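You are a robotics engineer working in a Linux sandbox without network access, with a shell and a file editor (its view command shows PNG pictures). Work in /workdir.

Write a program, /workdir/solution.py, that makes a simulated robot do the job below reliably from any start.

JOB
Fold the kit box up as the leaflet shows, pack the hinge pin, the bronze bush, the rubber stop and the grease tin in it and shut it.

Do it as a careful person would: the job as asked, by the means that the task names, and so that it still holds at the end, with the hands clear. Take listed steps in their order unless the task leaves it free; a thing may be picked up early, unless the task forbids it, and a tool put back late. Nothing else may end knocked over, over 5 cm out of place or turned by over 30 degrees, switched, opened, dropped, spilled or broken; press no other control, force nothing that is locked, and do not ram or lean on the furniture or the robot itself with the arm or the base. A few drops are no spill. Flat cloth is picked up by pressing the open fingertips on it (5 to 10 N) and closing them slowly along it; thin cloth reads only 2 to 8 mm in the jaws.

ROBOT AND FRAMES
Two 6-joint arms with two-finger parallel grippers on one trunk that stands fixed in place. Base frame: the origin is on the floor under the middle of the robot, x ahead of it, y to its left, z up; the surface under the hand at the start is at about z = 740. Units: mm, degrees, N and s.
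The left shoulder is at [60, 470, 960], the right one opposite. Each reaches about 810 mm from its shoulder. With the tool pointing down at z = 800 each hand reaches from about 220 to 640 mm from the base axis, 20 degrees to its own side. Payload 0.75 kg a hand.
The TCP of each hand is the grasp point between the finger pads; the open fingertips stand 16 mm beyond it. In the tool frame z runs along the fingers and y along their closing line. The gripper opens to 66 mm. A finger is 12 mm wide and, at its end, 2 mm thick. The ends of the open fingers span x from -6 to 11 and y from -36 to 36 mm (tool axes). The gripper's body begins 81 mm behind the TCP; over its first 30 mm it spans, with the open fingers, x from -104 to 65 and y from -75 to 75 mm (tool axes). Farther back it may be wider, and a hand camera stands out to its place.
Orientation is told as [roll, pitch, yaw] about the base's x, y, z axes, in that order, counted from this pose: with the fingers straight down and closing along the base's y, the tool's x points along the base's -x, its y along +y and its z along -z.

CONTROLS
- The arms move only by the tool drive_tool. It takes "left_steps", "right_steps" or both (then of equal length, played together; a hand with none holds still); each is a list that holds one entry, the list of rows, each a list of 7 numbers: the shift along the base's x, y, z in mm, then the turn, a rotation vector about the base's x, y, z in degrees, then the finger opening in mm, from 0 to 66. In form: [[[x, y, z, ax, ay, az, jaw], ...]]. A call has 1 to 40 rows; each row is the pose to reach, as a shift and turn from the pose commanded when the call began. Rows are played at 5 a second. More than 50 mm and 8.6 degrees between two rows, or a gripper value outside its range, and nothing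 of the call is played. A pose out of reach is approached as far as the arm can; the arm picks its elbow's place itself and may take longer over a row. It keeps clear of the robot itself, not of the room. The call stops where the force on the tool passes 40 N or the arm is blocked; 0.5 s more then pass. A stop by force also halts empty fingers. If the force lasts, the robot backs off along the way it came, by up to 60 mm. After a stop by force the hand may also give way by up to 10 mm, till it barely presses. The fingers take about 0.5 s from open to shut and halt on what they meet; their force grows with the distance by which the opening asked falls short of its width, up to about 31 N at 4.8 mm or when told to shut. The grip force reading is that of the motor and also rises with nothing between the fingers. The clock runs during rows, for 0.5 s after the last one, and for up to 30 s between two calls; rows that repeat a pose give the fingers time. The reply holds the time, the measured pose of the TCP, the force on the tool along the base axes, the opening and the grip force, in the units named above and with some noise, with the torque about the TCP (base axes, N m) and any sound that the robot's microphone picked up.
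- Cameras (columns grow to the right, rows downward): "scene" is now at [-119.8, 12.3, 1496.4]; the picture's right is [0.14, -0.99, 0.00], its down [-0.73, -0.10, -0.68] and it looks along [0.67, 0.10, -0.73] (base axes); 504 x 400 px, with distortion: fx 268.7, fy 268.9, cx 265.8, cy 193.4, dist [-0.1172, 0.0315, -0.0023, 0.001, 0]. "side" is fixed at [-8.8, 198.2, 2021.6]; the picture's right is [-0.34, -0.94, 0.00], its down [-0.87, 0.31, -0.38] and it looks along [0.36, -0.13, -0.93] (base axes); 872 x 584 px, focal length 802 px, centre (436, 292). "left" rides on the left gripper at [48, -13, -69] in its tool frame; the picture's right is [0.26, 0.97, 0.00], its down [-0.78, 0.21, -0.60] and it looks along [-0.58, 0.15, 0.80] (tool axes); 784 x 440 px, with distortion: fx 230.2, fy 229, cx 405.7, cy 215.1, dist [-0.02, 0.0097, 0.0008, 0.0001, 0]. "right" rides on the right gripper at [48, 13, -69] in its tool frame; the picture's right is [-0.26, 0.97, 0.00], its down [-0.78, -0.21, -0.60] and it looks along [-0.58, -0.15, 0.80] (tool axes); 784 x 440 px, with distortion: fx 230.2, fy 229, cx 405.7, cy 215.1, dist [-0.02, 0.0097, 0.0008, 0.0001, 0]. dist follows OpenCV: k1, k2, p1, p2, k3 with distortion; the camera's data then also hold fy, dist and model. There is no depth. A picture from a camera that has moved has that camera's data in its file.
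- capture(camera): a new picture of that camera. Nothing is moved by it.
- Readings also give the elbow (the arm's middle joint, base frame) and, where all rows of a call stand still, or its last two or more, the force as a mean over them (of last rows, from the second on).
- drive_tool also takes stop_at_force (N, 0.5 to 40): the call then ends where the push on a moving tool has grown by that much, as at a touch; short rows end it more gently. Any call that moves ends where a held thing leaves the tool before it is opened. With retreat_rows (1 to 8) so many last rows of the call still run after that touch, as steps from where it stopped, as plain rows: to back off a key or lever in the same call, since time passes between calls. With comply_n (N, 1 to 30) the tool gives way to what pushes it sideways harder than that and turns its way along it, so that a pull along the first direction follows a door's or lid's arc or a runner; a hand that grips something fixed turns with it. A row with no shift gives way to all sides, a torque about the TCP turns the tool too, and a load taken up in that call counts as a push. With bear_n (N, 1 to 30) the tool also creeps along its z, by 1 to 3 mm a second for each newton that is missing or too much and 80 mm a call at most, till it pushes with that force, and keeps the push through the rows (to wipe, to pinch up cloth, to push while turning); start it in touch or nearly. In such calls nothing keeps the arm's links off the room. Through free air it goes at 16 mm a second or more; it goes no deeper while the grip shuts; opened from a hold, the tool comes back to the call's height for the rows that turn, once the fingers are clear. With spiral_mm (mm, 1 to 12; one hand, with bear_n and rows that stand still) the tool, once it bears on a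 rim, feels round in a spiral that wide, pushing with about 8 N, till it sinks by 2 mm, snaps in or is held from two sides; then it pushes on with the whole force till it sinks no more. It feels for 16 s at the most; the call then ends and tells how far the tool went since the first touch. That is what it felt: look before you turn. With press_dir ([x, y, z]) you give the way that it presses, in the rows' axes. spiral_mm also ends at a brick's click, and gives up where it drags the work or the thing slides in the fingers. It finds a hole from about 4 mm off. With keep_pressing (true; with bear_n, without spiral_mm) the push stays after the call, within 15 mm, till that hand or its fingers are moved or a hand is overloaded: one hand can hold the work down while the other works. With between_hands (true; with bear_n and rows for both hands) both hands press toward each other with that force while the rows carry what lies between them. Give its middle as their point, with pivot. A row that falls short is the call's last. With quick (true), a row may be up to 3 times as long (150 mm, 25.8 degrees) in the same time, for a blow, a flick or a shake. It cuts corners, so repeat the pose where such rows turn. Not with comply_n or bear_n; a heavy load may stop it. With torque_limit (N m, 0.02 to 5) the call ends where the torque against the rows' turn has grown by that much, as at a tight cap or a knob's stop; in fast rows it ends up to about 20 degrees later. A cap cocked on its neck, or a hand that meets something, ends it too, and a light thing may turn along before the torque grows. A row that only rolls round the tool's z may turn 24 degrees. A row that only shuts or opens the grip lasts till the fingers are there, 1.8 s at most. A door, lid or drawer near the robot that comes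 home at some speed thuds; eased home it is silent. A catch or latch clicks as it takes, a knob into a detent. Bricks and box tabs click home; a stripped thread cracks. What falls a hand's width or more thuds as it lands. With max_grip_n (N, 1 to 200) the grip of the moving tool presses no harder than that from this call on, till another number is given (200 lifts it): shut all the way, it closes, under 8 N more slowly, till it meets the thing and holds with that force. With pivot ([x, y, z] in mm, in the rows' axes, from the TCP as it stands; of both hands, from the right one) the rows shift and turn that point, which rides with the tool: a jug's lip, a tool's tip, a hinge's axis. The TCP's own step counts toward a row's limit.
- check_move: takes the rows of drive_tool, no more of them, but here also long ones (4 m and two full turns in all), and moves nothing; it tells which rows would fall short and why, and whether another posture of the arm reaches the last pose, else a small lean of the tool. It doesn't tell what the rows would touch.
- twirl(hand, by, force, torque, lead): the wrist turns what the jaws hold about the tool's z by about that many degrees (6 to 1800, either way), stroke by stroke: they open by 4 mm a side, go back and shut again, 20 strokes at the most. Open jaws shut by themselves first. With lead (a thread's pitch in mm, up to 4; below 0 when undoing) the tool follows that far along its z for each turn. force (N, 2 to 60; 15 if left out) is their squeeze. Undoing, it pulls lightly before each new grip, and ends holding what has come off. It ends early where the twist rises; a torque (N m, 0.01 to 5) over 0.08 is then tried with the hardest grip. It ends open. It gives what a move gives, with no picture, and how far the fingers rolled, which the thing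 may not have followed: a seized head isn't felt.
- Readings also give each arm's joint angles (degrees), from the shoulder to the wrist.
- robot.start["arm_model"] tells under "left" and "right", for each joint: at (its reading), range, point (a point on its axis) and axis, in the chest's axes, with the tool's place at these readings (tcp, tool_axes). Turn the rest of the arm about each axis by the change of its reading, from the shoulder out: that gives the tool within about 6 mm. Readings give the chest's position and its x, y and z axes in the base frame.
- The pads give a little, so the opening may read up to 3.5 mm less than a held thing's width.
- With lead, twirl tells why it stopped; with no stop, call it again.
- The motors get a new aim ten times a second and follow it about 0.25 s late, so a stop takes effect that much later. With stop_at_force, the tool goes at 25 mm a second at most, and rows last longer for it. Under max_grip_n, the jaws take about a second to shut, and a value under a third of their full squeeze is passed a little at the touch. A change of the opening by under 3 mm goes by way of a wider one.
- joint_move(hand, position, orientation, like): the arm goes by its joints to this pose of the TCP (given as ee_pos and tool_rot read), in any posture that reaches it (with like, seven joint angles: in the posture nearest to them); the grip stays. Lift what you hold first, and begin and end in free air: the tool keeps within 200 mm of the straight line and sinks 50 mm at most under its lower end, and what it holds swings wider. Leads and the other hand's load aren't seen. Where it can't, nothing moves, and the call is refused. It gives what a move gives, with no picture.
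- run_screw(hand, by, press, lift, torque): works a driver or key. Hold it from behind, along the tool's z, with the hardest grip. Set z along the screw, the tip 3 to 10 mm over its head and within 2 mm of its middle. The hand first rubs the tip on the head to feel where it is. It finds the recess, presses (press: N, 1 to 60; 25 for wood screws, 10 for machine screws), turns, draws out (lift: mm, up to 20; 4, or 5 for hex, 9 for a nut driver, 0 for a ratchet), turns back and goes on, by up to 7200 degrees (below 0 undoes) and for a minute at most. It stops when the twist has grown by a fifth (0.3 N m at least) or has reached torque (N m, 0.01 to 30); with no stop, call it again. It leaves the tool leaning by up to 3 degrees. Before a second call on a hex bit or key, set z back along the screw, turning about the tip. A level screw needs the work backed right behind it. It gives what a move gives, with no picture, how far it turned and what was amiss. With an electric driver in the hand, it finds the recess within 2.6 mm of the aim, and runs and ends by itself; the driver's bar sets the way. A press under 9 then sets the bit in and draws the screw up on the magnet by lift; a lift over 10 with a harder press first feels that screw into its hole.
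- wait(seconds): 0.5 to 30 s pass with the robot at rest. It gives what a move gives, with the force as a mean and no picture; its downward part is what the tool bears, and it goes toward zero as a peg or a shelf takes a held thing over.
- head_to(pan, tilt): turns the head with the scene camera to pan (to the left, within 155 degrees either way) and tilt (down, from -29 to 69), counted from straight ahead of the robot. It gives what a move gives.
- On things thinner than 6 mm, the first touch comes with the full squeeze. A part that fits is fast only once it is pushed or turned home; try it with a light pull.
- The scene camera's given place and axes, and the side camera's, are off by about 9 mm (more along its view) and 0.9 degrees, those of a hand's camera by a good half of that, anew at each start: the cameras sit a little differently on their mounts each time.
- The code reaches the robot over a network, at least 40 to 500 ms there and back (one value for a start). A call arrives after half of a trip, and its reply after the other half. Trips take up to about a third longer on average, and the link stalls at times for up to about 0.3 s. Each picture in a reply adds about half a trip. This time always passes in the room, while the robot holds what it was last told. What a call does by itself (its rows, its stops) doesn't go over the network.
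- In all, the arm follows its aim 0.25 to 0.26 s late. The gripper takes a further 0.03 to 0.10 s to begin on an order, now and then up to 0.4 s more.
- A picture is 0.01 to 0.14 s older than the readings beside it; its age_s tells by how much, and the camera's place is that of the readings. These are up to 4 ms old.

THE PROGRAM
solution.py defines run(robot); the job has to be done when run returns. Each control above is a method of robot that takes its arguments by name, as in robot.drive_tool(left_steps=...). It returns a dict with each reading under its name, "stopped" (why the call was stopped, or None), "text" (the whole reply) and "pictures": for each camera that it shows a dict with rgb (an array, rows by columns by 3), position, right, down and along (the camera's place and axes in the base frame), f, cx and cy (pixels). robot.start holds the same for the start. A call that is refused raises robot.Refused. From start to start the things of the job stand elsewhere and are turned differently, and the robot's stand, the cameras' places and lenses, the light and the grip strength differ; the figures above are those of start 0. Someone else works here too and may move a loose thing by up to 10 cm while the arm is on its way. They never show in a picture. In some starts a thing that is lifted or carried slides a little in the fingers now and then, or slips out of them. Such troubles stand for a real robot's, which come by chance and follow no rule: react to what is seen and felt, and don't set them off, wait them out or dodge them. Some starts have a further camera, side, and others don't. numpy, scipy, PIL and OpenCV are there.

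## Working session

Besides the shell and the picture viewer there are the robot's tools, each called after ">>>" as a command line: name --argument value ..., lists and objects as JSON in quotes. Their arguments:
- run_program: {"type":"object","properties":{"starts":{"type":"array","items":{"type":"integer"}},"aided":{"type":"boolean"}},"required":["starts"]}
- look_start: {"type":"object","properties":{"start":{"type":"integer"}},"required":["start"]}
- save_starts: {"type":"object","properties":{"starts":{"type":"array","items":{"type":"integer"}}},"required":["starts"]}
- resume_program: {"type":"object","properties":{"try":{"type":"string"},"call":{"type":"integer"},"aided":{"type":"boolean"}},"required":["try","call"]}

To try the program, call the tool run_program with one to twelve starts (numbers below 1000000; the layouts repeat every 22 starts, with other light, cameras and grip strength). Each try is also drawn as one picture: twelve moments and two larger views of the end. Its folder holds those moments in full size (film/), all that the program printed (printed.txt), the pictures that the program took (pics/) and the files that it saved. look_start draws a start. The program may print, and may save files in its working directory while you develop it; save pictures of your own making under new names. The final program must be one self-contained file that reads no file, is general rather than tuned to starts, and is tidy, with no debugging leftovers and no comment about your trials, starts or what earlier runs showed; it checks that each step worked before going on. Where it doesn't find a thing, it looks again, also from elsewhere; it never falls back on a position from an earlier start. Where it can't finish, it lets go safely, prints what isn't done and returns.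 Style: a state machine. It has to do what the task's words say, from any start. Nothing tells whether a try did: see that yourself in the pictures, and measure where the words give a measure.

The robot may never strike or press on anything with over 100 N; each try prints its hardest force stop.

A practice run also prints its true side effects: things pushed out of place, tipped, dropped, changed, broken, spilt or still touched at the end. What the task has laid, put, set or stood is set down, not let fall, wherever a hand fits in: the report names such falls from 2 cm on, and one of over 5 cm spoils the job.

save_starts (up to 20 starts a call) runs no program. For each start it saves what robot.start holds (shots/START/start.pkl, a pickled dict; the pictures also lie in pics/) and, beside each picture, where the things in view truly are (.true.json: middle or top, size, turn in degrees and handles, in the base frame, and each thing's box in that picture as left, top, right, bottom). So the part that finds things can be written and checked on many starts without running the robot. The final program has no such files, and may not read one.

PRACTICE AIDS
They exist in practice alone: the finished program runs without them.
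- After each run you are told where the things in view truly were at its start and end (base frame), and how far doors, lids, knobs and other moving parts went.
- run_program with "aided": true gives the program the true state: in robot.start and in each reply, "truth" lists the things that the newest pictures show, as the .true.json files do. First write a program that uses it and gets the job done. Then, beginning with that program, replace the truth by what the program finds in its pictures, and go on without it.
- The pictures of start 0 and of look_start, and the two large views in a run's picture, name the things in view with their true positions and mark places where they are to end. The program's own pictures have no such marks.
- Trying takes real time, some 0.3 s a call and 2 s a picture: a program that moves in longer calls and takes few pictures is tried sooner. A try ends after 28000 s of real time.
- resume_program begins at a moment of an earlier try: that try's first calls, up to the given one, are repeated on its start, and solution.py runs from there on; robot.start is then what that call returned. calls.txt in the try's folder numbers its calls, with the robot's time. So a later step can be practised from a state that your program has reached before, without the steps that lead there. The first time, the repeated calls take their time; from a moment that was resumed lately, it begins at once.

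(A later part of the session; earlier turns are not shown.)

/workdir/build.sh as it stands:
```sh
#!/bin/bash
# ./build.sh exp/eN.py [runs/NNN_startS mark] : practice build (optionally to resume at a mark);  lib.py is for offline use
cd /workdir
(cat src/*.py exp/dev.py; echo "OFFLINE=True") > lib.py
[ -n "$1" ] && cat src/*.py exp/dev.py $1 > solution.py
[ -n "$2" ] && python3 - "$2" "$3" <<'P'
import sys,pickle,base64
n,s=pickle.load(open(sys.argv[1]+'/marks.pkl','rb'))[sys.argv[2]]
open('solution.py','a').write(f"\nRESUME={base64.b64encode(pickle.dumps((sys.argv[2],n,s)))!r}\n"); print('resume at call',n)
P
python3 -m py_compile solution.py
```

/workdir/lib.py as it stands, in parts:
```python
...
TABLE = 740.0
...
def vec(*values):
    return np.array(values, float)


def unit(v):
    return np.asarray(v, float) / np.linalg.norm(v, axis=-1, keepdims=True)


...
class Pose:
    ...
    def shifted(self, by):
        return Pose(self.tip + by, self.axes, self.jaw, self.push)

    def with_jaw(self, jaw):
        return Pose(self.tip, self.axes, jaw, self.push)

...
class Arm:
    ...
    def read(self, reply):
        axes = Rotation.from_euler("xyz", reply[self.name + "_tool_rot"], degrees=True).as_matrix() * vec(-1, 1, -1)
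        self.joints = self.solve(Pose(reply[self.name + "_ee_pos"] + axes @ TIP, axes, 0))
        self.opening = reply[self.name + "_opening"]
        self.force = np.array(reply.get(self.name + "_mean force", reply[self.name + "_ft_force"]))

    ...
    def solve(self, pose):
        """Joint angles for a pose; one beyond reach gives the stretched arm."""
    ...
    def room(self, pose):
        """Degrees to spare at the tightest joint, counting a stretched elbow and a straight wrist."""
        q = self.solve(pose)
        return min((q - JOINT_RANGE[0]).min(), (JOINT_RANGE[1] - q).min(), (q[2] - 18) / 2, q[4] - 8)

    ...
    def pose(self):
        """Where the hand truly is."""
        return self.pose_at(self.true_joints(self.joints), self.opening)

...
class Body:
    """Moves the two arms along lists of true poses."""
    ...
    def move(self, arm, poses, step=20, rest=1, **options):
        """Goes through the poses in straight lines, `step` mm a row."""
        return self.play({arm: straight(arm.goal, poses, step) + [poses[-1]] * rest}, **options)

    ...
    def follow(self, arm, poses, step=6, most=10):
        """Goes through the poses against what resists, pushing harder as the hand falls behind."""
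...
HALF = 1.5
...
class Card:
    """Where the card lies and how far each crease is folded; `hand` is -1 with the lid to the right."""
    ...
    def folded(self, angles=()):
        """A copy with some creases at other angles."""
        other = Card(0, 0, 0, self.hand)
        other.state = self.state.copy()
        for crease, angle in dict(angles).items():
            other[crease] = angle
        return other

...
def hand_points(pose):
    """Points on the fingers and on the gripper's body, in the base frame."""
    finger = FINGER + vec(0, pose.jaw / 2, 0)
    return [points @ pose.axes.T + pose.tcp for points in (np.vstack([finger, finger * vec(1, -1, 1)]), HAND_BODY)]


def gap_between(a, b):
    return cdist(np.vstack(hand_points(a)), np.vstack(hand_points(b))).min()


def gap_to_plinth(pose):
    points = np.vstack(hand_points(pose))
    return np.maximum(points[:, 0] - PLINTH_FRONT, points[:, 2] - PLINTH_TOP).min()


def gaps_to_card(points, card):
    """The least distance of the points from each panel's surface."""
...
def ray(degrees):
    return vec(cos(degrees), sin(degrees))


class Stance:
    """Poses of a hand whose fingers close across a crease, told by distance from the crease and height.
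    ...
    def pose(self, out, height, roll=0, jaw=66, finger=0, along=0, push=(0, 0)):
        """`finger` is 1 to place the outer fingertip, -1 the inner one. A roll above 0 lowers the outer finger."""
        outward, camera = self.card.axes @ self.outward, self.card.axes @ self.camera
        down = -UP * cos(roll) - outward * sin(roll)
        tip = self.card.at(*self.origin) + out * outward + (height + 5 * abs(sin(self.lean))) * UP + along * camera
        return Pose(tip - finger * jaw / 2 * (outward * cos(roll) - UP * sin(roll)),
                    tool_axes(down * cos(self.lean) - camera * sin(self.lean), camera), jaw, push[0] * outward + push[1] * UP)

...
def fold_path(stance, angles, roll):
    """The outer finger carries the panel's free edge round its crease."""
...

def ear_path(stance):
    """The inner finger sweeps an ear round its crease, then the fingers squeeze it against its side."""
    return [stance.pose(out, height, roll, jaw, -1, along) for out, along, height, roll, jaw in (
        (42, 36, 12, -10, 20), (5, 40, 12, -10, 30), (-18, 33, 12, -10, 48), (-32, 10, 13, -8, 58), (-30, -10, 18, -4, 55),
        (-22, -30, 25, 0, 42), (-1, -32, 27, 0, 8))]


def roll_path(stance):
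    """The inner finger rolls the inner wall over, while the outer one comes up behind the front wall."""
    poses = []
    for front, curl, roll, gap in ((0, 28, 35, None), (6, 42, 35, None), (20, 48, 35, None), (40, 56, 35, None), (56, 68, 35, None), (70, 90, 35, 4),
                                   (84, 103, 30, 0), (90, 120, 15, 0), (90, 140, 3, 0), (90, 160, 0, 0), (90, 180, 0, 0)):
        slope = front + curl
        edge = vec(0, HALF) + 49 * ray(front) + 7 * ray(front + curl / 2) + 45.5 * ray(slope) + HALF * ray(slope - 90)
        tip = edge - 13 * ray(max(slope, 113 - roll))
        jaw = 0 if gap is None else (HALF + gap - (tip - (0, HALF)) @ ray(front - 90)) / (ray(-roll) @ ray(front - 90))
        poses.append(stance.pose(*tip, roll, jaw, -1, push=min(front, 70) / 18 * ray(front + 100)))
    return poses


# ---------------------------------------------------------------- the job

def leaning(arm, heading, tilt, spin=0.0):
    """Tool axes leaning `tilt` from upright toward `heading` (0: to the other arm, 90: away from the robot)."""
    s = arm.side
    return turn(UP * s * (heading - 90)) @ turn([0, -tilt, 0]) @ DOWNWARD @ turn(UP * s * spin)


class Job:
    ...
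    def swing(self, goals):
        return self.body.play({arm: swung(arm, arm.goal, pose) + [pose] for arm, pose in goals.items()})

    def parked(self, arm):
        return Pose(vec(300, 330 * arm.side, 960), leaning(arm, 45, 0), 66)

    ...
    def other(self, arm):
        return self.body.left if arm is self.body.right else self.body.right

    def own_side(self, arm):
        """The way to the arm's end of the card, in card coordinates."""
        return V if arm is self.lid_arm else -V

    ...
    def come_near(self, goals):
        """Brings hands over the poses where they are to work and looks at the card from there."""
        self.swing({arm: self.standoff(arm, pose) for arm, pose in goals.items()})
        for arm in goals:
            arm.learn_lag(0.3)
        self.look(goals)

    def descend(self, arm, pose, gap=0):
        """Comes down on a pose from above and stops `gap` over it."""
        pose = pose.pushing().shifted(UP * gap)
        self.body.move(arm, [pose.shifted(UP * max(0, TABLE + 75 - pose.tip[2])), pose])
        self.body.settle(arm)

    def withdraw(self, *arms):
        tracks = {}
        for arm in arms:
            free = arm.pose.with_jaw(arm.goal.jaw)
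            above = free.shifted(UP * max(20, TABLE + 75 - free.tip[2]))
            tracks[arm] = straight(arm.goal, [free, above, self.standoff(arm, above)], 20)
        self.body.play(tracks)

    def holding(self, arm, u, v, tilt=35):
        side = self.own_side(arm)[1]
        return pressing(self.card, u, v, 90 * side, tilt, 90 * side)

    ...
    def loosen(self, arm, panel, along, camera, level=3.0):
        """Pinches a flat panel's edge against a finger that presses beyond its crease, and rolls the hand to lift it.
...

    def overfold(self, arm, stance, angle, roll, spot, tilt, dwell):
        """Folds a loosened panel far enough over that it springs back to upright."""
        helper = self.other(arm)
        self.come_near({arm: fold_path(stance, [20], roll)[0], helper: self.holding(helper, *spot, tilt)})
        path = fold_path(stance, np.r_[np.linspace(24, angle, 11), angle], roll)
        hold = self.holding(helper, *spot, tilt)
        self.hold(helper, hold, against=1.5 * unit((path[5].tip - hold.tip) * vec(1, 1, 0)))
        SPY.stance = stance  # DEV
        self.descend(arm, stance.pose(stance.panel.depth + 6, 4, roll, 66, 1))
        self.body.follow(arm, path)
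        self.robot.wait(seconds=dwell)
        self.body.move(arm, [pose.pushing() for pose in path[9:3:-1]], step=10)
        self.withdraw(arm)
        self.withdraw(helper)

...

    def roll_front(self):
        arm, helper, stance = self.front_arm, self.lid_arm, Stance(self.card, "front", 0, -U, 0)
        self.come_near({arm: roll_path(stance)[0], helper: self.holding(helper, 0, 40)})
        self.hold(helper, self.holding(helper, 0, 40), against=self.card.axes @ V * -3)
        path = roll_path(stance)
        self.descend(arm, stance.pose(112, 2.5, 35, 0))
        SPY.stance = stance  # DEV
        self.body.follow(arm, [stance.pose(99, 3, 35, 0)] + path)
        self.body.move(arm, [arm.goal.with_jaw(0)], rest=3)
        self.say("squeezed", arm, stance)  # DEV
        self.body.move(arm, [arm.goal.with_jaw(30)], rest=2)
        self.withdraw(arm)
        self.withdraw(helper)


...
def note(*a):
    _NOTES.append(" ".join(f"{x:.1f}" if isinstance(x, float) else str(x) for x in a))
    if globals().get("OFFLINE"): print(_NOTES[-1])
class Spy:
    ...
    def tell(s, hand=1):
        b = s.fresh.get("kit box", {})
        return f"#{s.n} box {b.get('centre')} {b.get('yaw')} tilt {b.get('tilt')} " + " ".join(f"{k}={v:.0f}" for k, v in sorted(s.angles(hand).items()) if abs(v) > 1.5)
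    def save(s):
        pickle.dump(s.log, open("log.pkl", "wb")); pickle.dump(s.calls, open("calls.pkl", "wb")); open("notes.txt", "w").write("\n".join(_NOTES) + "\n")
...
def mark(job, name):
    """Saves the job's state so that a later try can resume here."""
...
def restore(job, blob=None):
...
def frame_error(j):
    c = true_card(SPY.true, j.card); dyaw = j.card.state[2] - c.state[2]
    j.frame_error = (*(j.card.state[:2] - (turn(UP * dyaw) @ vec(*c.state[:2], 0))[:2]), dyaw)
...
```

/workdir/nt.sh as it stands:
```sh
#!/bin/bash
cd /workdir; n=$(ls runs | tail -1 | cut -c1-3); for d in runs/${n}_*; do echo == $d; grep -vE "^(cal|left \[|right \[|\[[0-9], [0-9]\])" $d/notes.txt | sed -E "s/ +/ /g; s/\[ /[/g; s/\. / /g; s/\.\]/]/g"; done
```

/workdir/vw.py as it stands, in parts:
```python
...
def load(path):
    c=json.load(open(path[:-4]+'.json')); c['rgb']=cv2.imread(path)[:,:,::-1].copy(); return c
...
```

```bash
cd /workdir; ./nt.sh | grep -v "^== c_" | cut -c1-200
```

```text
== runs/023_start10
near side 0.0 |+5 -11 dh-3.1 F20 |-0 -10 dh-3.1 F20 |-28 -8 dh20.7 F14 False 13.2
near side 0.0 |+4 -12 dh-3.3 F21 |-0 -9 dh-3.0 F21 |-17 -3 dh25.3 F19 True 21.9
far side 6.0 |+4 -12 dh-3.2 F23 |+2 -5 dh-2.3 F22 |-25 -6 dh21.0 F10 False 6.7
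far side 10.0 |+4 -12 dh-3.1 F22 |+2 -5 dh-2.3 F19 |-15 -3 dh26.0 F12 True 15.3
inner 0.0 |+6 -13 dh-2.7 F23 |+6 -8 dh-2.4 F25 |-9 -6 dh29.8 F23 True 7.9
near wing 0.0 |+5 -19 dh-3.1 F25 |+3 -15 dh-2.8 F26 |-25 -15 dh21.5 F16 False 22.1
near wing 0.0 |+6 -18 dh-3.2 F29 |+2 -13 dh-2.8 F29 |-20 -12 dh23.0 F20 False 36.6
near wing 0.0 |+5 -19 dh-3.2 F21 |+2 -13 dh-2.8 F24 |-17 -9 dh23.0 F20 False 36.7
far wing 4.0 |+2 -21 dh-3.4 F24 |+2 -14 dh-2.2 F20 |-28 -17 dh21.2 F10 False 10.3
far wing 10.0 |+3 -21 dh-3.1 F22 |+2 -15 dh-2.2 F21 |-24 -15 dh22.3 F7 False 18.6
far wing 2.0 |+5 -19 dh-3.1 F23 |+2 -12 dh-2.2 F22 |-20 -10 dh22.1 F9 False 28.9
flap 0.0 |+5 -20 dh-3.1 F23 |+4 -14 dh-2.6 F24 |-12 -9 dh25.9 F20 True 21.0
== drag2 @171 t=328.1 #171 box 430,-48,-2 fw=29 flap=21 inner=8 nw=36 rim=2
== runs/023_start6
near side 0.0 |+4 -12 dh-3.2 F28 |+3 -8 dh-2.8 F29 |-13 -8 dh31.7 F22 True 18.9
far side 10.0 |+3 -12 dh-3.8 F26 |+3 -2 dh-2.4 F23 |-17 -0 dh22.9 F11 False 4.2
far side 10.0 |+4 -12 dh-3.4 F25 |+3 -4 dh-2.3 F23 |-12 0 dh26.6 F10 True 16.5
inner 0.0 |+3 -17 dh-3.2 F27 |+3 -12 dh-2.7 F29 |-13 -14 dh32.1 F25 True 10.8
near wing 0.0 |+5 -19 dh-3.0 F22 |+2 -14 dh-2.6 F24 |-15 -15 dh29.0 F25 True 22.5
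far wing 0.0 |+5 -19 dh-3.1 F23 |+3 -14 dh-2.5 F23 |-25 -14 dh21.4 F10 False 15.7
far wing 0.0 |+3 -21 dh-3.4 F24 |+2 -14 dh-2.4 F25 |-19 -9 dh22.8 F8 False 30.1
far wing 0.0 |+3 -21 dh-3.4 F25 |+1 -13 dh-2.4 F24 |-21 -11 dh21.8 F9 False 67.5
flap 0.0 |+4 -21 dh-3.1 F20 |+4 -14 dh-2.6 F22 |-13 -13 dh28.4 F20 True 23.1
== drag2 @146 t=260.9 #146 box 426,57,-180 fw=41 flap=23 inner=11 nw=22
== runs/023_start7
near side 0.0 |+4 -13 dh-3.5 F23 |-2 -12 dh-3.6 F22 |-17 -8 dh28.9 F20 True 18.5
far side 10.0 |+5 -11 dh-2.7 F24 |+4 -6 dh-2.3 F23 |-22 -3 dh21.1 F9 False 6.7
far side 12.0 |+4 -13 dh-3.2 F22 |+2 -5 dh-2.2 F21 |-13 -1 dh26.2 F9 True 16.9
inner 0.0 |+5 -15 dh-3.2 F26 |+5 -8 dh-2.7 F28 |-9 -7 dh30.8 F26 True 8.9
near wing 0.0 |+4 -20 dh-3.2 F24 |+3 -15 dh-3.0 F25 |-25 -15 dh20.7 F14 False 19.4
near wing 0.0 |+7 -18 dh-3.1 F24 |-0 -13 dh-2.8 F23 |-23 -13 dh21.8 F19 False 73.3
near wing 0.0 |+5 -19 dh-3.2 F22 |-2 -14 dh-2.8 F22 |-25 -15 dh20.7 F20 False 79.4
 !call 123: left hand out of reach, approached as far as the arm can: row 3 (row 3: joint 2 at its end (1 is at the shoulder); short by 12.0 mm and 2.0 degrees)
ay
 reply = self.robot.drive_tool(**steps, **options)
 File "solution.py", line 1019, in f
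 if s.abort and (r['stopped'] or 'out of reach' in r['text']): raise RuntimeError('stop')
 ^^^^^^^^^^^^^^^^^^^^^^^^^^
RuntimeError: stop
```

```bash
cd /workdir
python3 - <<'E'
p='src/35_moves.py'; s=open(p).read()
a=s.index('def ear_path'); b=s.index('def roll_path')
s=s[:a]+'''def ear_path(stance):
    """The inner finger sweeps an ear round its crease, then the fingers squeeze it against its side."""
    return [stance.pose(out, height, roll, jaw, -1, along) for out, along, height, roll, jaw in (
        (24, 46, 15, -12, 8), (0, 46, 15, -12, 20), (-7, 45, 15, -12, 28), (-14, 43, 15, -12, 36), (-22, 37, 15, -12, 46),
        (-31, 25, 15, -12, 58), (-35, 8, 16, -10, 62), (-31, -12, 20, -6, 56), (-22, -30, 26, -2, 42), (-1, -32, 27, 0, 9))]


def lift_path(stance, angles):
    """The fingers hold the flap and carry back wall and lid round the back crease."""
    poses = []
    for angle in angles:
        slope = angle + 52 - 0.3 * angle
        poses.append(stance.pose(*(vec(0, HALF) + 192 * ray(angle) + 15 * ray(slope)), 90 - slope, 0))
    return poses


def shut_path(stance, angles):
    """The shut fingers get under the lid's end and push it up and over; the angles add up back wall and lid."""
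    poses = []
    for angle in angles:
        roll = np.interp(angle, (10, 30, 80, 150), (42, 70, 70, 20))
        end = vec(0, HALF) + 49 * ray(min(angle, 90)) + 143 * ray(angle) + 3 * ray(angle - 90)
        bite = np.interp(angle, (10, 30), (22, 38))
        poses.append(stance.pose(*(end - bite * ray(max(angle, 105 - roll))), roll, 0))
    return poses


'''+s[b:]
open(p,'w').write(s)

p='src/40_job.py'; s=open(p).read()
a=s.index('    def overfold'); b=s.index('    def roll_front')
s=s[:a]+'''    def overfold(self, arm, panel, along, camera, least, angle, spot, tilt, dwell):
        """Folds a loosened panel far enough over, and for long enough, that it springs back to upright."""
        helper, angles = self.other(arm), np.r_[np.linspace(24, angle, 11), angle]

        def poses(stance):
            return [stance.pose(stance.panel.depth + 6, 4, 0, 66, 1)] + fold_path(stance, angles, 0)

        stance = self.stance(arm, panel, along, camera, poses, least)
        self.come_near({arm: poses(stance)[0], helper: self.holding(helper, *spot, tilt)})
        path, hold = poses(stance), self.holding(helper, *spot, tilt)
        self.hold(helper, hold, against=1.5 * unit((path[6].tip - hold.tip) * vec(1, 1, 0)))
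        SPY.stance = stance  # DEV
        self.descend(arm, path[0])
        self.body.follow(arm, path[1:])
        self.robot.wait(seconds=dwell)
        self.say(f"over {stance.lean}", arm, stance)  # DEV
        self.body.move(arm, fold_path(stance, np.linspace(angle, 0.5 * angle, 6), 0), step=10)
        self.withdraw(arm)
        self.withdraw(helper)

    def fold_ear(self, arm, side, spot):
        helper, camera = self.other(arm), self.own_side(arm)
        stance = self.stance(arm, side + " side", 73 * camera[1], camera, ear_path, 16)
        self.come_near({arm: ear_path(stance)[0], helper: self.holding(helper, *spot)})
        self.hold(helper, self.holding(helper, *spot))
        path = ear_path(stance)
        self.descend(arm, path[0])
        SPY.stance = stance  # DEV
        self.body.follow(arm, path[1:6])
        self.body.move(arm, path[6:], step=8, rest=3, max_grip_n=12)
        self.say(f"ear {stance.lean}", arm, stance)  # DEV
        self.body.move(arm, [stance.pose(-40, 30, 0, 60, -1, -25)], step=8, max_grip_n=200)
        self.withdraw(arm)
        self.withdraw(helper)

'''+s[b:]
s+='''
    def raise_back(self):
        arm, helper, stance = self.lid_arm, self.front_arm, Stance(self.card, "back", 0, -U, 0)

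        def start():
            return lift_path(stance, [0])[0].shifted(self.card.axes @ V * 25).with_jaw(34)

        self.come_near({arm: start(), helper: self.holding(helper, 0, 10, 30)})
        self.hold(helper, self.holding(helper, 0, 10, 30))
        self.descend(arm, start())
        path = lift_path(stance, np.arange(0, 91, 6))
        self.body.move(arm, [path[0].with_jaw(34), path[0]], step=6, rest=3)
        self.say("gripped", arm, stance)  # DEV
        self.body.move(arm, path)
        self.say("up", arm, stance)  # DEV
        self.body.move(arm, path[::-1])
        self.say("down", arm, stance)  # DEV
        self.body.move(arm, [path[2], path[2].with_jaw(34), path[2].with_jaw(34).shifted(self.card.axes @ V * 30)], step=8)
        self.withdraw(arm)
        self.withdraw(helper)

    def shut(self):
        arm, helper, stance = self.lid_arm, self.front_arm, Stance(self.card, "back", 0, -U, 0)
        front = Stance(self.card, "front", 0, -U, 0)
        begin = self.card["back"] + self.card["lid"] * 0.75

        def start():
            return shut_path(stance, [begin])[0].shifted(self.card.axes @ V * 30)

        self.come_near({arm: start(), helper: front.pose(-3.5, 22, 0, 36)})
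        self.descend(helper, front.pose(-3.5, 22, 0, 36))
        self.body.move(helper, [helper.goal.with_jaw(0)], rest=3)
        self.descend(arm, start())
        for angles in ((begin, begin + 8, 40, 55), (70, 85, 100), (110, 120)):
            self.body.move(arm, shut_path(stance, angles), step=10)
            self.say("shut", arm, stance)  # DEV
        self.body.move(helper, [front.pose(-3.5, 22, 0, 30), front.pose(10, 70, 20, 30), front.pose(20, 70, 35, 0), front.pose(3, 30, 35, 0)], step=10)
        for angles in ((130, 140, 150), (160,), (165,), (170,), (175,), (180,), (183,)):
            self.body.move(arm, shut_path(stance, angles), step=8)
            self.say("shut", arm, stance)  # DEV
        self.robot.wait(seconds=5)
        self.withdraw(arm)
        self.withdraw(helper)
'''
open(p,'w').write(s)
E
cat > exp/e9.py <<'E'
def plan(j):
    b=j.body
    F=lambda: j.front_arm; L=lambda: j.lid_arm
    def park(a): j.swing({a:j.parked(a)})
    def centre(x,y,yaw=0):
        place=vec(x,y*j.card.hand,yaw*j.card.hand)
        for _ in range(3):
            j.look(b.arms)
            if np.abs((j.card.state[:3]-place)*vec(1,1,3)).max()<12: break
            j.drag(place)
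    def crack(arm,name,*a):
        for _ in range(4):
            j.loosen(arm,name,*a); j.look([arm])
            if j.card[name]>(7 if name=='inner' else 12): break
    return dict(
     survey=lambda:(j.survey(),frame_error(j)),
     drag=lambda:centre(410,-65),
     c_fs=lambda:(park(L()),crack(F(),'far side',-60,-V)),
     c_ns=lambda:crack(F(),'near side',-15,-V),
     c_in=lambda:crack(F(),'inner',0,-U),
     drag1=lambda:centre(415,-30),
     c_fw=lambda:(park(F()),crack(L(),'far wing',30,V)),
     c_nw=lambda:crack(L(),'near wing',15,V),
     c_fl=lambda:crack(L(),'flap',0,-U),
     drag2=lambda:centre(415,-30),
     o_ns=lambda:j.overfold(F(),'near side',-15,-V,20,138,(45,35),35,12),
     o_fs=lambda:j.overfold(F(),'far side',-15,-V,20,138,(-40,35),35,12),
     e_nb=lambda:j.fold_ear(L(),'near',(10,0)),
     e_fb=lambda:j.fold_ear(L(),'far',(-10,10)),
     e_nf=lambda:j.fold_ear(F(),'near',(0,10)),
     e_ff=lambda:j.fold_ear(F(),'far',(0,10)),
     roll=lambda:j.roll_front(),
     back=lambda:j.raise_back(),
     drag3=lambda:centre(410,-130),
     o_nw=lambda:j.overfold(L(),'near wing',20,V,20,160,(40,150),30,20),
     o_fw=lambda:j.overfold(L(),'far wing',20,V,20,160,(-30,150),30,20),
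     o_fl=lambda:j.overfold(L(),'flap',0,-U,0,170,(0,135),35,30),
     drag4=lambda:centre(400,-40),
     shut=lambda:j.shut(),
     end=lambda:(j.robot.wait(seconds=10),j.look(b.arms),note(SPY.tell(j.card.hand))))
def run(robot):
    j=Job(Spy(robot)); steps=plan(j)
    try:
        at=restore(j); names=list(steps)
        for n in names[names.index(at) if at else 0:]:
            if n!='survey': mark(j,n)
            SPY.traced=dict(e_nb=('near side',),roll=('front',)).get(n,())
            steps[n]()
    except Exception: note(traceback.format_exc(limit=-4)[-200:])
    finally: SPY.save()
E
cat > exp/dry.py <<'E'
"""Kinematic dry run of a step list: reach and clearances per step."""
import sys; sys.path.insert(0,'.')
import lib
from lib import *
exec(open(sys.argv[1]).read(),lib.__dict__)
st=pickle.load(open('shots/13/start.pkl','rb'))
class R:
    start=st; Refused=Exception
    def wait(s,**k): return dict(text='t:',stopped=None)
lib.note=lambda *a:None
j=Job(Spy(R())); j.card=Card(415,-30,0,1); j.lid_arm,j.front_arm=j.body.arms
for a in j.body.arms: a.goal=j.parked(a); a.joints=a.solve(a.goal)
W={}
def play(s,tracks,**o):
    for i in range(max(map(len,tracks.values()))):
        for a,t in tracks.items():
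            a.goal=p=t[min(i,len(t)-1)]; a.aim=a.joints=a.solve(p); a.opening=p.jaw
            body=hand_points(p)[1]; g=gaps_to_card(body,j.card)
            for k,v in (('room',a.room(p)),('plinth',gap_to_plinth(p)),('table',body[:,2].min()-TABLE),('card',min(g.values())),('hands',gap_between(*[x.goal for x in s.arms]))):
                if v<W.get(k,(1e9,))[0]: W[k]=(round(v),a.name[0],((p.tip-j.card.at(0,0,0))@j.card.axes).round().astype(int).tolist())
    return True
Body.play=play; Job.look=lambda s,a:None; Job.say=lambda s,t,*a:W.setdefault('say',t)
after=dict(c_fs={'far side':18},c_ns={'near side':18},c_in={'inner':9},c_fw={'far wing':20},c_nw={'near wing':20},c_fl={'flap':22},o_ns={'near side':80},o_fs={'far side':80},e_nb={'near back ear':90},e_fb={'far back ear':90},e_nf={'near front ear':90},e_ff={'far front ear':90},roll={'front':90,'rim':90,'inner':90,'near side':90,'far side':90},back={'back':12},o_nw={'near wing':95},o_fw={'far wing':95},o_fl={'flap':104})
for n,f in list(lib.plan(j).items())[1:]:
    W.clear()
    if n.startswith('c_') or len(sys.argv)>2 and n not in sys.argv[2:] and not n.startswith('drag'): j.card.state[:]=j.card.folded(after.get(n,{})).state
    if len(sys.argv)>2 and n not in sys.argv[2:] and not n.startswith('drag'): continue
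    try: f()
    except Trouble as e: print(n,e)
    j.card.state[:]=j.card.folded(after.get(n,{})).state
    if W: print(n,W.pop('say',''),*[f"{k} {v[0]}"+(f" {v[1]}{v[2]}" if v[0]<(3 if k=='room' else 12) else '') for k,v in W.items()])
E
./build.sh exp/e9.py; time python3 exp/dry.py exp/e9.py 2>&1 | grep -v -i warn
```

```text
drag  room 25 plinth 111 table 60 card 57 hands 186
c_fs  room 6 plinth 89 table 52 card 49 hands 290
c_ns  room 15 plinth 37 table 52 card 49 hands 236
c_in  room 18 plinth 104 table 52 card 49 hands 287
drag1  room 25 plinth 111 table 60 card 50 hands 181
c_fw  room 17 plinth 89 table 52 card 49 hands 300
c_nw  room 22 plinth 54 table 52 card 49 hands 331
c_fl  room 21 plinth 119 table 52 card 49 hands 333
o_ns over 20.0 room 16 plinth 46 table 40 card 35 hands 38
o_fs over 20.0 room 4 plinth 118 table 40 card 5 l[-40, 35, 4] hands 24
e_nb ear 16.0 room 23 plinth 61 table 40 card 35 hands 24
e_fb ear 20.0 room 3 plinth 104 table 40 card 29 hands 21
e_nf ear 16.0 room 18 plinth 61 table 40 card 2 l[0, 10, 4] hands 32
e_ff ear 16.0 room 14 plinth 104 table 40 card 2 l[0, 10, 4] hands 18
roll squeezed room 22 plinth 175 table 39 card 19 hands 27
back gripped room -3 l[0, 112, 204] plinth 169 table 44 card 14 hands 59
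drag3  room 25 plinth 170 table 60 card 2 l[2, 244, 4] hands 186
o_nw over 20.0 room 13 plinth 54 table 51 card 2 l[-89, 217, 10] hands 33
o_fw over 20.0 room 15 plinth 128 table 51 card 2 l[89, 217, 10] hands 9 l[32, 217, 13]
o_fl over 0.0 room 21 plinth 155 table 40 card 6 r[0, 135, 4] hands 2 l[0, 216, 13]
drag4  room 24 plinth 160 table 60 card 0 l[4, 168, 4] hands 155
shut shut room 11 plinth 156 table 34 card 26 hands 15
real	0m5.528s
user	0m5.522s
sys	0m0.115s
```

```bash
cd /workdir && ls && wc -l src/*.py exp/*.py && cat build.sh nt.sh
```

```text
__pycache__
build.sh
exp
lib.py
nt.sh
pics
runs
shots
solution.py
src
start0
vw.py
    47 src/00_head.py
   251 src/10_arm.py
   165 src/20_card.py
    47 src/25_room.py
   229 src/30_sight.py
    91 src/35_moves.py
   234 src/40_job.py
    26 exp/a1.py
    10 exp/a2.py
    54 exp/base0.py
   107 exp/dev.py
    31 exp/dry.py
    24 exp/e1.py
    18 exp/e10.py
    19 exp/e11.py
    21 exp/e12.py
    21 exp/e2.py
    28 exp/e3.py
    38 exp/e4.py
    31 exp/e5.py
    34 exp/e6.py
    40 exp/e7.py
    26 exp/e8.py
    50 exp/e9.py
    60 exp/flat.py
    38 exp/geo.py
    23 exp/k1.py
    29 exp/k2.py
    20 exp/k3.py
    26 exp/k4.py
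    76 exp/kin.py
    22 exp/kin2.py
    27 exp/lay.py
    16 exp/t1.py
    50 exp/tips.py
  2029 total
#!/bin/bash
# ./build.sh exp/eN.py [runs/NNN_startS mark] : practice build (optionally to resume at a mark);  lib.py is for offline use
cd /workdir
(cat src/*.py exp/dev.py; echo "OFFLINE=True") > lib.py
[ -n "$1" ] && cat src/*.py exp/dev.py $1 > solution.py
[ -n "$2" ] && python3 - "$2" "$3" <<'P'
import sys,pickle,base64
n,s=pickle.load(open(sys.argv[1]+'/marks.pkl','rb'))[sys.argv[2]]
open('solution.py','a').write(f"\nRESUME={base64.b64encode(pickle.dumps((sys.argv[2],n,s)))!r}\n"); print('resume at call',n)
P
python3 -m py_compile solution.py
#!/bin/bash
cd /workdir; n=$(ls runs | tail -1 | cut -c1-3); for d in runs/${n}_*; do echo == $d; grep -vE "^(cal|left \[|right \[|\[[0-9], [0-9]\])" $d/notes.txt | sed -E "s/ +/ /g; s/\[ /[/g; s/\. / /g; s/\.\]/]/g"; done
```

```bash
cd /workdir && cat src/00_head.py src/10_arm.py
```

```text
"""Folds the kit box as its leaflet shows, packs the four parts and shuts the lid."""
import cv2
import numpy as np
from scipy.ndimage import map_coordinates
from scipy.spatial.distance import cdist
from scipy.spatial.transform import Rotation

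TABLE = 740.0
UP = np.array([0.0, 0.0, 1.0])
RAD = np.pi / 180


class Trouble(Exception):
    """A step of the job could not be done."""


def vec(*values):
    return np.array(values, float)


def unit(v):
    return np.asarray(v, float) / np.linalg.norm(v, axis=-1, keepdims=True)


def sin(degrees):
    return np.sin(degrees * RAD)


def cos(degrees):
    return np.cos(degrees * RAD)


def turn(rotvec):
    """Rotation matrix of a rotation vector in degrees."""
    return cv2.Rodrigues(np.asarray(rotvec, float) * RAD)[0]


def rotvec(matrix):
    return Rotation.from_matrix(matrix).as_rotvec(degrees=True)


def wrap(degrees, period=360):
    return (degrees + period / 2) % period - period / 2


def sample(image, pixels):
    return map_coordinates(image, [pixels[..., 1], pixels[..., 0]], order=1, mode="nearest")


# ---------------------------------------------------------------- arms

TIP = vec(4.1, 0, 16)
UPPER_ARM, FOREARM, HAND_LENGTH = np.hypot(59.55, 300), 300.0, 199.7
LINKS = np.array([[0, 0, 0], [59.55, 0, 300], [200, 0, 0], [100, 0, 0], [105, 0, 0], [94.7, 0, 0]])
FLANGE = np.array([[0, 0, 1], [0, 1, 0], [-1, 0, 0.0]])
DOWNWARD = np.diag([-1.0, 1, -1])
JOINT_RANGE = np.array([[-175, -104, 2, -175, -105, -175], [175, 70, 178, 175, 126, 175.0]])
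FRICTION = vec(0.2, 0.62, 0.42, 0.11, 0.1, 0.3)
SAG = vec(0, 0.135, 0.16, 0.4, 0.3, 0)
STIFFNESS = vec(45, 260, 230, 55, 40, 15) * 1000 * RAD


class Pose:
    """Place of the point midway between the fingertips, the tool's axes, the jaw opening and the force to exert."""

    def __init__(self, tip, axes, jaw, push=(0, 0, 0)):
        self.tip, self.axes, self.jaw, self.push = np.asarray(tip, float), axes, float(jaw), np.asarray(push, float)

    @property
    def tcp(self):
        return self.tip - self.axes @ TIP

    def shifted(self, by):
        return Pose(self.tip + by, self.axes, self.jaw, self.push)

    def with_jaw(self, jaw):
        return Pose(self.tip, self.axes, jaw, self.push)

    def pushing(self, push=(0, 0, 0)):
        return Pose(self.tip, self.axes, self.jaw, push)

    def toward(self, other, part):
        swing = rotvec(other.axes @ self.axes.T)
        return Pose(self.tip + part * (other.tip - self.tip), turn(swing * part) @ self.axes,
                    self.jaw + part * (other.jaw - self.jaw), self.push + part * (other.push - self.push))


def tool_axes(along, camera_side):
    """Tool axes with the fingers pointing `along` and the hand camera toward `camera_side`."""
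    z = unit(along)
    y = unit(np.cross(z, camera_side))
    return np.stack([np.cross(y, z), y, z], 1)


class Arm:
    """Kinematics of one arm, and what is known of the errors of its readings."""

    def __init__(self, name, reply):
        self.name, self.side = name, 1 if name == "left" else -1
        self.shoulder = vec(60, 470 * self.side, 960)
        self.errors = np.zeros(18)
        self.mount_error = np.zeros(6)
        self.sliding = np.zeros(6)
        self.lag = np.zeros(6)
        self.read(reply)
        self.aim = self.joints.copy()
        self.command = self.goal = pose = self.pose
        picture = reply["pictures"][name]
        self.mount = (pose.axes.T @ (picture["position"] - pose.tcp),
                      pose.axes.T @ np.stack([picture[k] for k in ("right", "down", "along")], 1))

    def read(self, reply):
        axes = Rotation.from_euler("xyz", reply[self.name + "_tool_rot"], degrees=True).as_matrix() * vec(-1, 1, -1)
        self.joints = self.solve(Pose(reply[self.name + "_ee_pos"] + axes @ TIP, axes, 0))
        self.opening = reply[self.name + "_opening"]
        self.force = np.array(reply.get(self.name + "_mean force", reply[self.name + "_ft_force"]))

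    def chain(self, q):
        """Points on and directions of the joint axes, then the TCP and the tool's axes."""
        s = self.side
        local = np.array([[0, 0, -s], [0, 1, 0], [0, 1, 0], [-s, 0, 0], [0, 1, 0], [-s, 0, 0.0]])
        frame, at, points, axes = np.eye(3), self.shoulder, [], []
        for axis, angle, link in zip(local, q - vec(0, 0, 90, 0, 0, 0), LINKS):
            points.append(at)
            axes.append(frame @ axis)
            frame = frame @ turn(axis * angle)
            at = at + frame @ link
        return np.array(points), np.array(axes), at, frame @ FLANGE

    def pose_at(self, q, jaw):
        tcp, axes = self.chain(q)[2:]
        return Pose(tcp + axes @ TIP, axes, jaw)

    def solve(self, pose):
        """Joint angles for a pose; one beyond reach gives the stretched arm."""
        wrist = pose.tcp - HAND_LENGTH * pose.axes[:, 2] - self.shoulder
        span = np.linalg.norm(wrist)
        heading = np.arctan2(wrist[1], wrist[0]) / RAD
        at_shoulder = np.arccos(min(1, (UPPER_ARM ** 2 + span ** 2 - FOREARM ** 2) / (2 * UPPER_ARM * span)))
        at_elbow = np.arccos(max(-1, (UPPER_ARM ** 2 + FOREARM ** 2 - span ** 2) / (2 * UPPER_ARM * FOREARM)))
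        crook = np.arctan2(300, 59.55)
        lift = (crook - np.arcsin(wrist[2] / span) - at_shoulder) / RAD
        bend = 270 - (crook + at_elbow) / RAD
        m = (turn(UP * heading) @ turn([0, lift + bend - 90, 0])).T @ pose.axes @ FLANGE.T
        return vec(-self.side * heading, lift, bend, -self.side * np.arctan2(m[1, 0], -m[2, 0]) / RAD,
                   np.arccos(np.clip(m[0, 0], -1, 1)) / RAD, -self.side * np.arctan2(m[0, 1], m[0, 2]) / RAD)

    def room(self, pose):
        """Degrees to spare at the tightest joint, counting a stretched elbow and a straight wrist."""
        q = self.solve(pose)
        return min((q - JOINT_RANGE[0]).min(), (JOINT_RANGE[1] - q).min(), (q[2] - 18) / 2, q[4] - 8)

    def weight(self, q):
        """Torques of the arm's own weight about its joints."""
        points, axes, tcp, tool = self.chain(q)
        hand = points[4] + 0.45 * (tcp - points[4]) - 15 * tool[:, 0]
        torque = np.zeros(6)
        for joints, mass, centre in ((2, 0.8, points[1:3].mean(0)), (4, 0.75, points[[2, 4]].mean(0)), (6, 1.0, hand)):
            moment = np.cross(centre - points[:joints], -0.00981 * mass * UP)
            torque[:joints] += (axes[:joints] * moment).sum(1)
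        return torque

    def error_basis(self, q):
        """Joint errors per unit of offset, of play and of bending under the arm's own weight."""
        torque = self.weight(q)
        return np.hstack([np.eye(6), np.diag(np.tanh(torque / 0.08)), np.diag(torque)])

    def true_joints(self, q):
        return q + self.error_basis(q) @ self.errors

    @property
    def pose(self):
        """Where the hand truly is."""
        return self.pose_at(self.true_joints(self.joints), self.opening)

    def levers(self, pose):
        """Joint torques per unit of force at the fingertips."""
        points, axes = self.chain(self.solve(pose))[:2]
        return np.cross(axes, pose.tip - points)

    def command_for(self, pose):
        """The pose to ask for next, so that the hand truly comes to `pose`."""
        q = self.solve(pose)
        q = q - self.error_basis(q - self.errors[:6]) @ self.errors + self.levers(pose) @ pose.push / STIFFNESS
        self.sliding = np.clip(self.sliding + (q + self.lag - self.aim) / 0.2, -1, 1)
        self.aim, self.goal = q + self.lag, pose
        return self.pose_at(self.aim + FRICTION * self.sliding - SAG * self.weight(q), pose.jaw)

    def miss(self):
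        """The way from where the fingertips are to where they were sent."""
        return self.goal.tip - self.pose.tip

    def force_for(self, way):
        """The force that bends the arm by that way."""
        levers = self.levers(self.goal)
        return np.linalg.solve(levers.T @ (levers * RAD / STIFFNESS[:, None]), way)

    def learn_lag(self, gain):
        """In free air: takes note of how far the joints fell short."""
        self.lag = self.lag + gain * np.clip(self.aim - self.lag - self.joints, -1.5, 1.5)


class Body:
    """Moves the two arms along lists of true poses."""

    def __init__(self, robot):
        self.robot = robot
        self.left, self.right = Arm("left", robot.start), Arm("right", robot.start)
        self.arms = (self.left, self.right)
        self.heard = ""

    def take(self, reply):
        for arm in self.arms:
            arm.read(reply)
        self.heard += reply["text"]
        SPY.calls.append({a.name: dict(n=SPY.n, t=reply["t"], q=a.joints, aim=a.aim, cmd=a.solve(a.command), s=a.sliding, F=a.force, T=reply[a.name + '_ft_torque'], P=(a.command.tip, a.command.axes), lag=a.lag.copy(), jaw=a.opening) for a in self.arms})  # DEV

    def play(self, tracks, **options):
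        """Plays one pose a row for each arm in `tracks`; tells whether all rows were played."""
        length = max(map(len, tracks.values()))
        rows = {arm: [] for arm in tracks}
        for i in range(length):
            last = {arm: rows[arm][-1] if rows[arm] else arm.command for arm in tracks}
            ahead = {arm: arm.command_for(track[min(i, len(track) - 1)]) for arm, track in tracks.items()}
            parts = max(steps_between(last[arm], ahead[arm], 45, 8.4) for arm in tracks)
            for arm in tracks:
                rows[arm] += [last[arm].toward(ahead[arm], k / parts) for k in range(1, parts + 1)]
        for first in range(0, max(map(len, rows.values())), 40):
            steps = {}
            for arm in tracks:
                chunk, base = rows[arm][first:first + 40], arm.command
                steps[arm.name + "_steps"] = [[np.r_[p.tcp - base.tcp, rotvec(p.axes @ base.axes.T),
                                                     np.clip(p.jaw, 0, 66)].round(3).tolist() for p in chunk]]
                arm.command = chunk[-1]
            reply = self.robot.drive_tool(**steps, **options)
            self.take(reply)
            if reply["stopped"] or "out of reach" in reply["text"]:
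                for arm in tracks:
                    arm.aim, arm.sliding = arm.joints + arm.lag, np.zeros(6)
                    arm.command = arm.pose_at(arm.joints, arm.goal.jaw)
                    arm.goal = arm.pose.with_jaw(arm.goal.jaw)
                return False
        return True

    def move(self, arm, poses, step=20, rest=1, **options):
        """Goes through the poses in straight lines, `step` mm a row."""
        return self.play({arm: straight(arm.goal, poses, step) + [poses[-1]] * rest}, **options)

    def go(self, arm, pose):
        """Goes through free air by the joints, after which the commanded pose is known exactly."""
        command = arm.command_for(pose)
        angles = Rotation.from_matrix(command.axes @ DOWNWARD).as_euler("xyz", degrees=True)
        self.take(self.robot.joint_move(hand=arm.name, position=command.tcp.tolist(), orientation=angles.tolist()))
        arm.command = command

    def settle(self, arm, within=2.0):
        """In free air: makes up for what the hand fell short of its goal."""
        for _ in range(4):
            if np.linalg.norm(arm.miss()) < within:
                break
            arm.learn_lag(0.6)
            self.play({arm: [arm.goal]})

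    def follow(self, arm, poses, step=6, most=10):
        """Goes through the poses against what resists, pushing harder as the hand falls behind."""
        extra = np.zeros(3)
        for pose in poses:
            if not self.move(arm, [pose.pushing(pose.push + extra)], step, rest=0):
                return False
            SPY.trace(arm)  # DEV
            extra = extra + 0.7 * arm.force_for(arm.miss())
            extra *= min(1, most / np.linalg.norm(extra))
        return True


def steps_between(a, b, step, swing=7.5):
    return max(1, int(np.ceil(np.linalg.norm(b.tip - a.tip) / step)),
               int(np.ceil(np.linalg.norm(rotvec(b.axes @ a.axes.T)) / swing)))


def straight(start, poses, step):
    track = []
    for a, b in zip([start] + poses, poses):
        count = steps_between(a, b, step)
        track += [a.toward(b, k / count) for k in range(1, count + 1)]
    return track


def swung(arm, start, end, step=35):
    """A track with the fingertips on a straight line and the wrist turning the way its joints allow."""
    first, last = arm.solve(start), arm.solve(end)
    count = max(steps_between(start, end, step, 6.5), int(np.ceil(np.abs(last - first).max() / 9)))
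    track = []
    for part in np.arange(1, count + 1) / count:
        pose = arm.pose_at(first + part * (last - first), end.jaw)
        level = start.tip[2] + part * (end.tip[2] - start.tip[2])
        track.append(pose.shifted(UP * max(0, level - pose.tip[2])))
    return track
```

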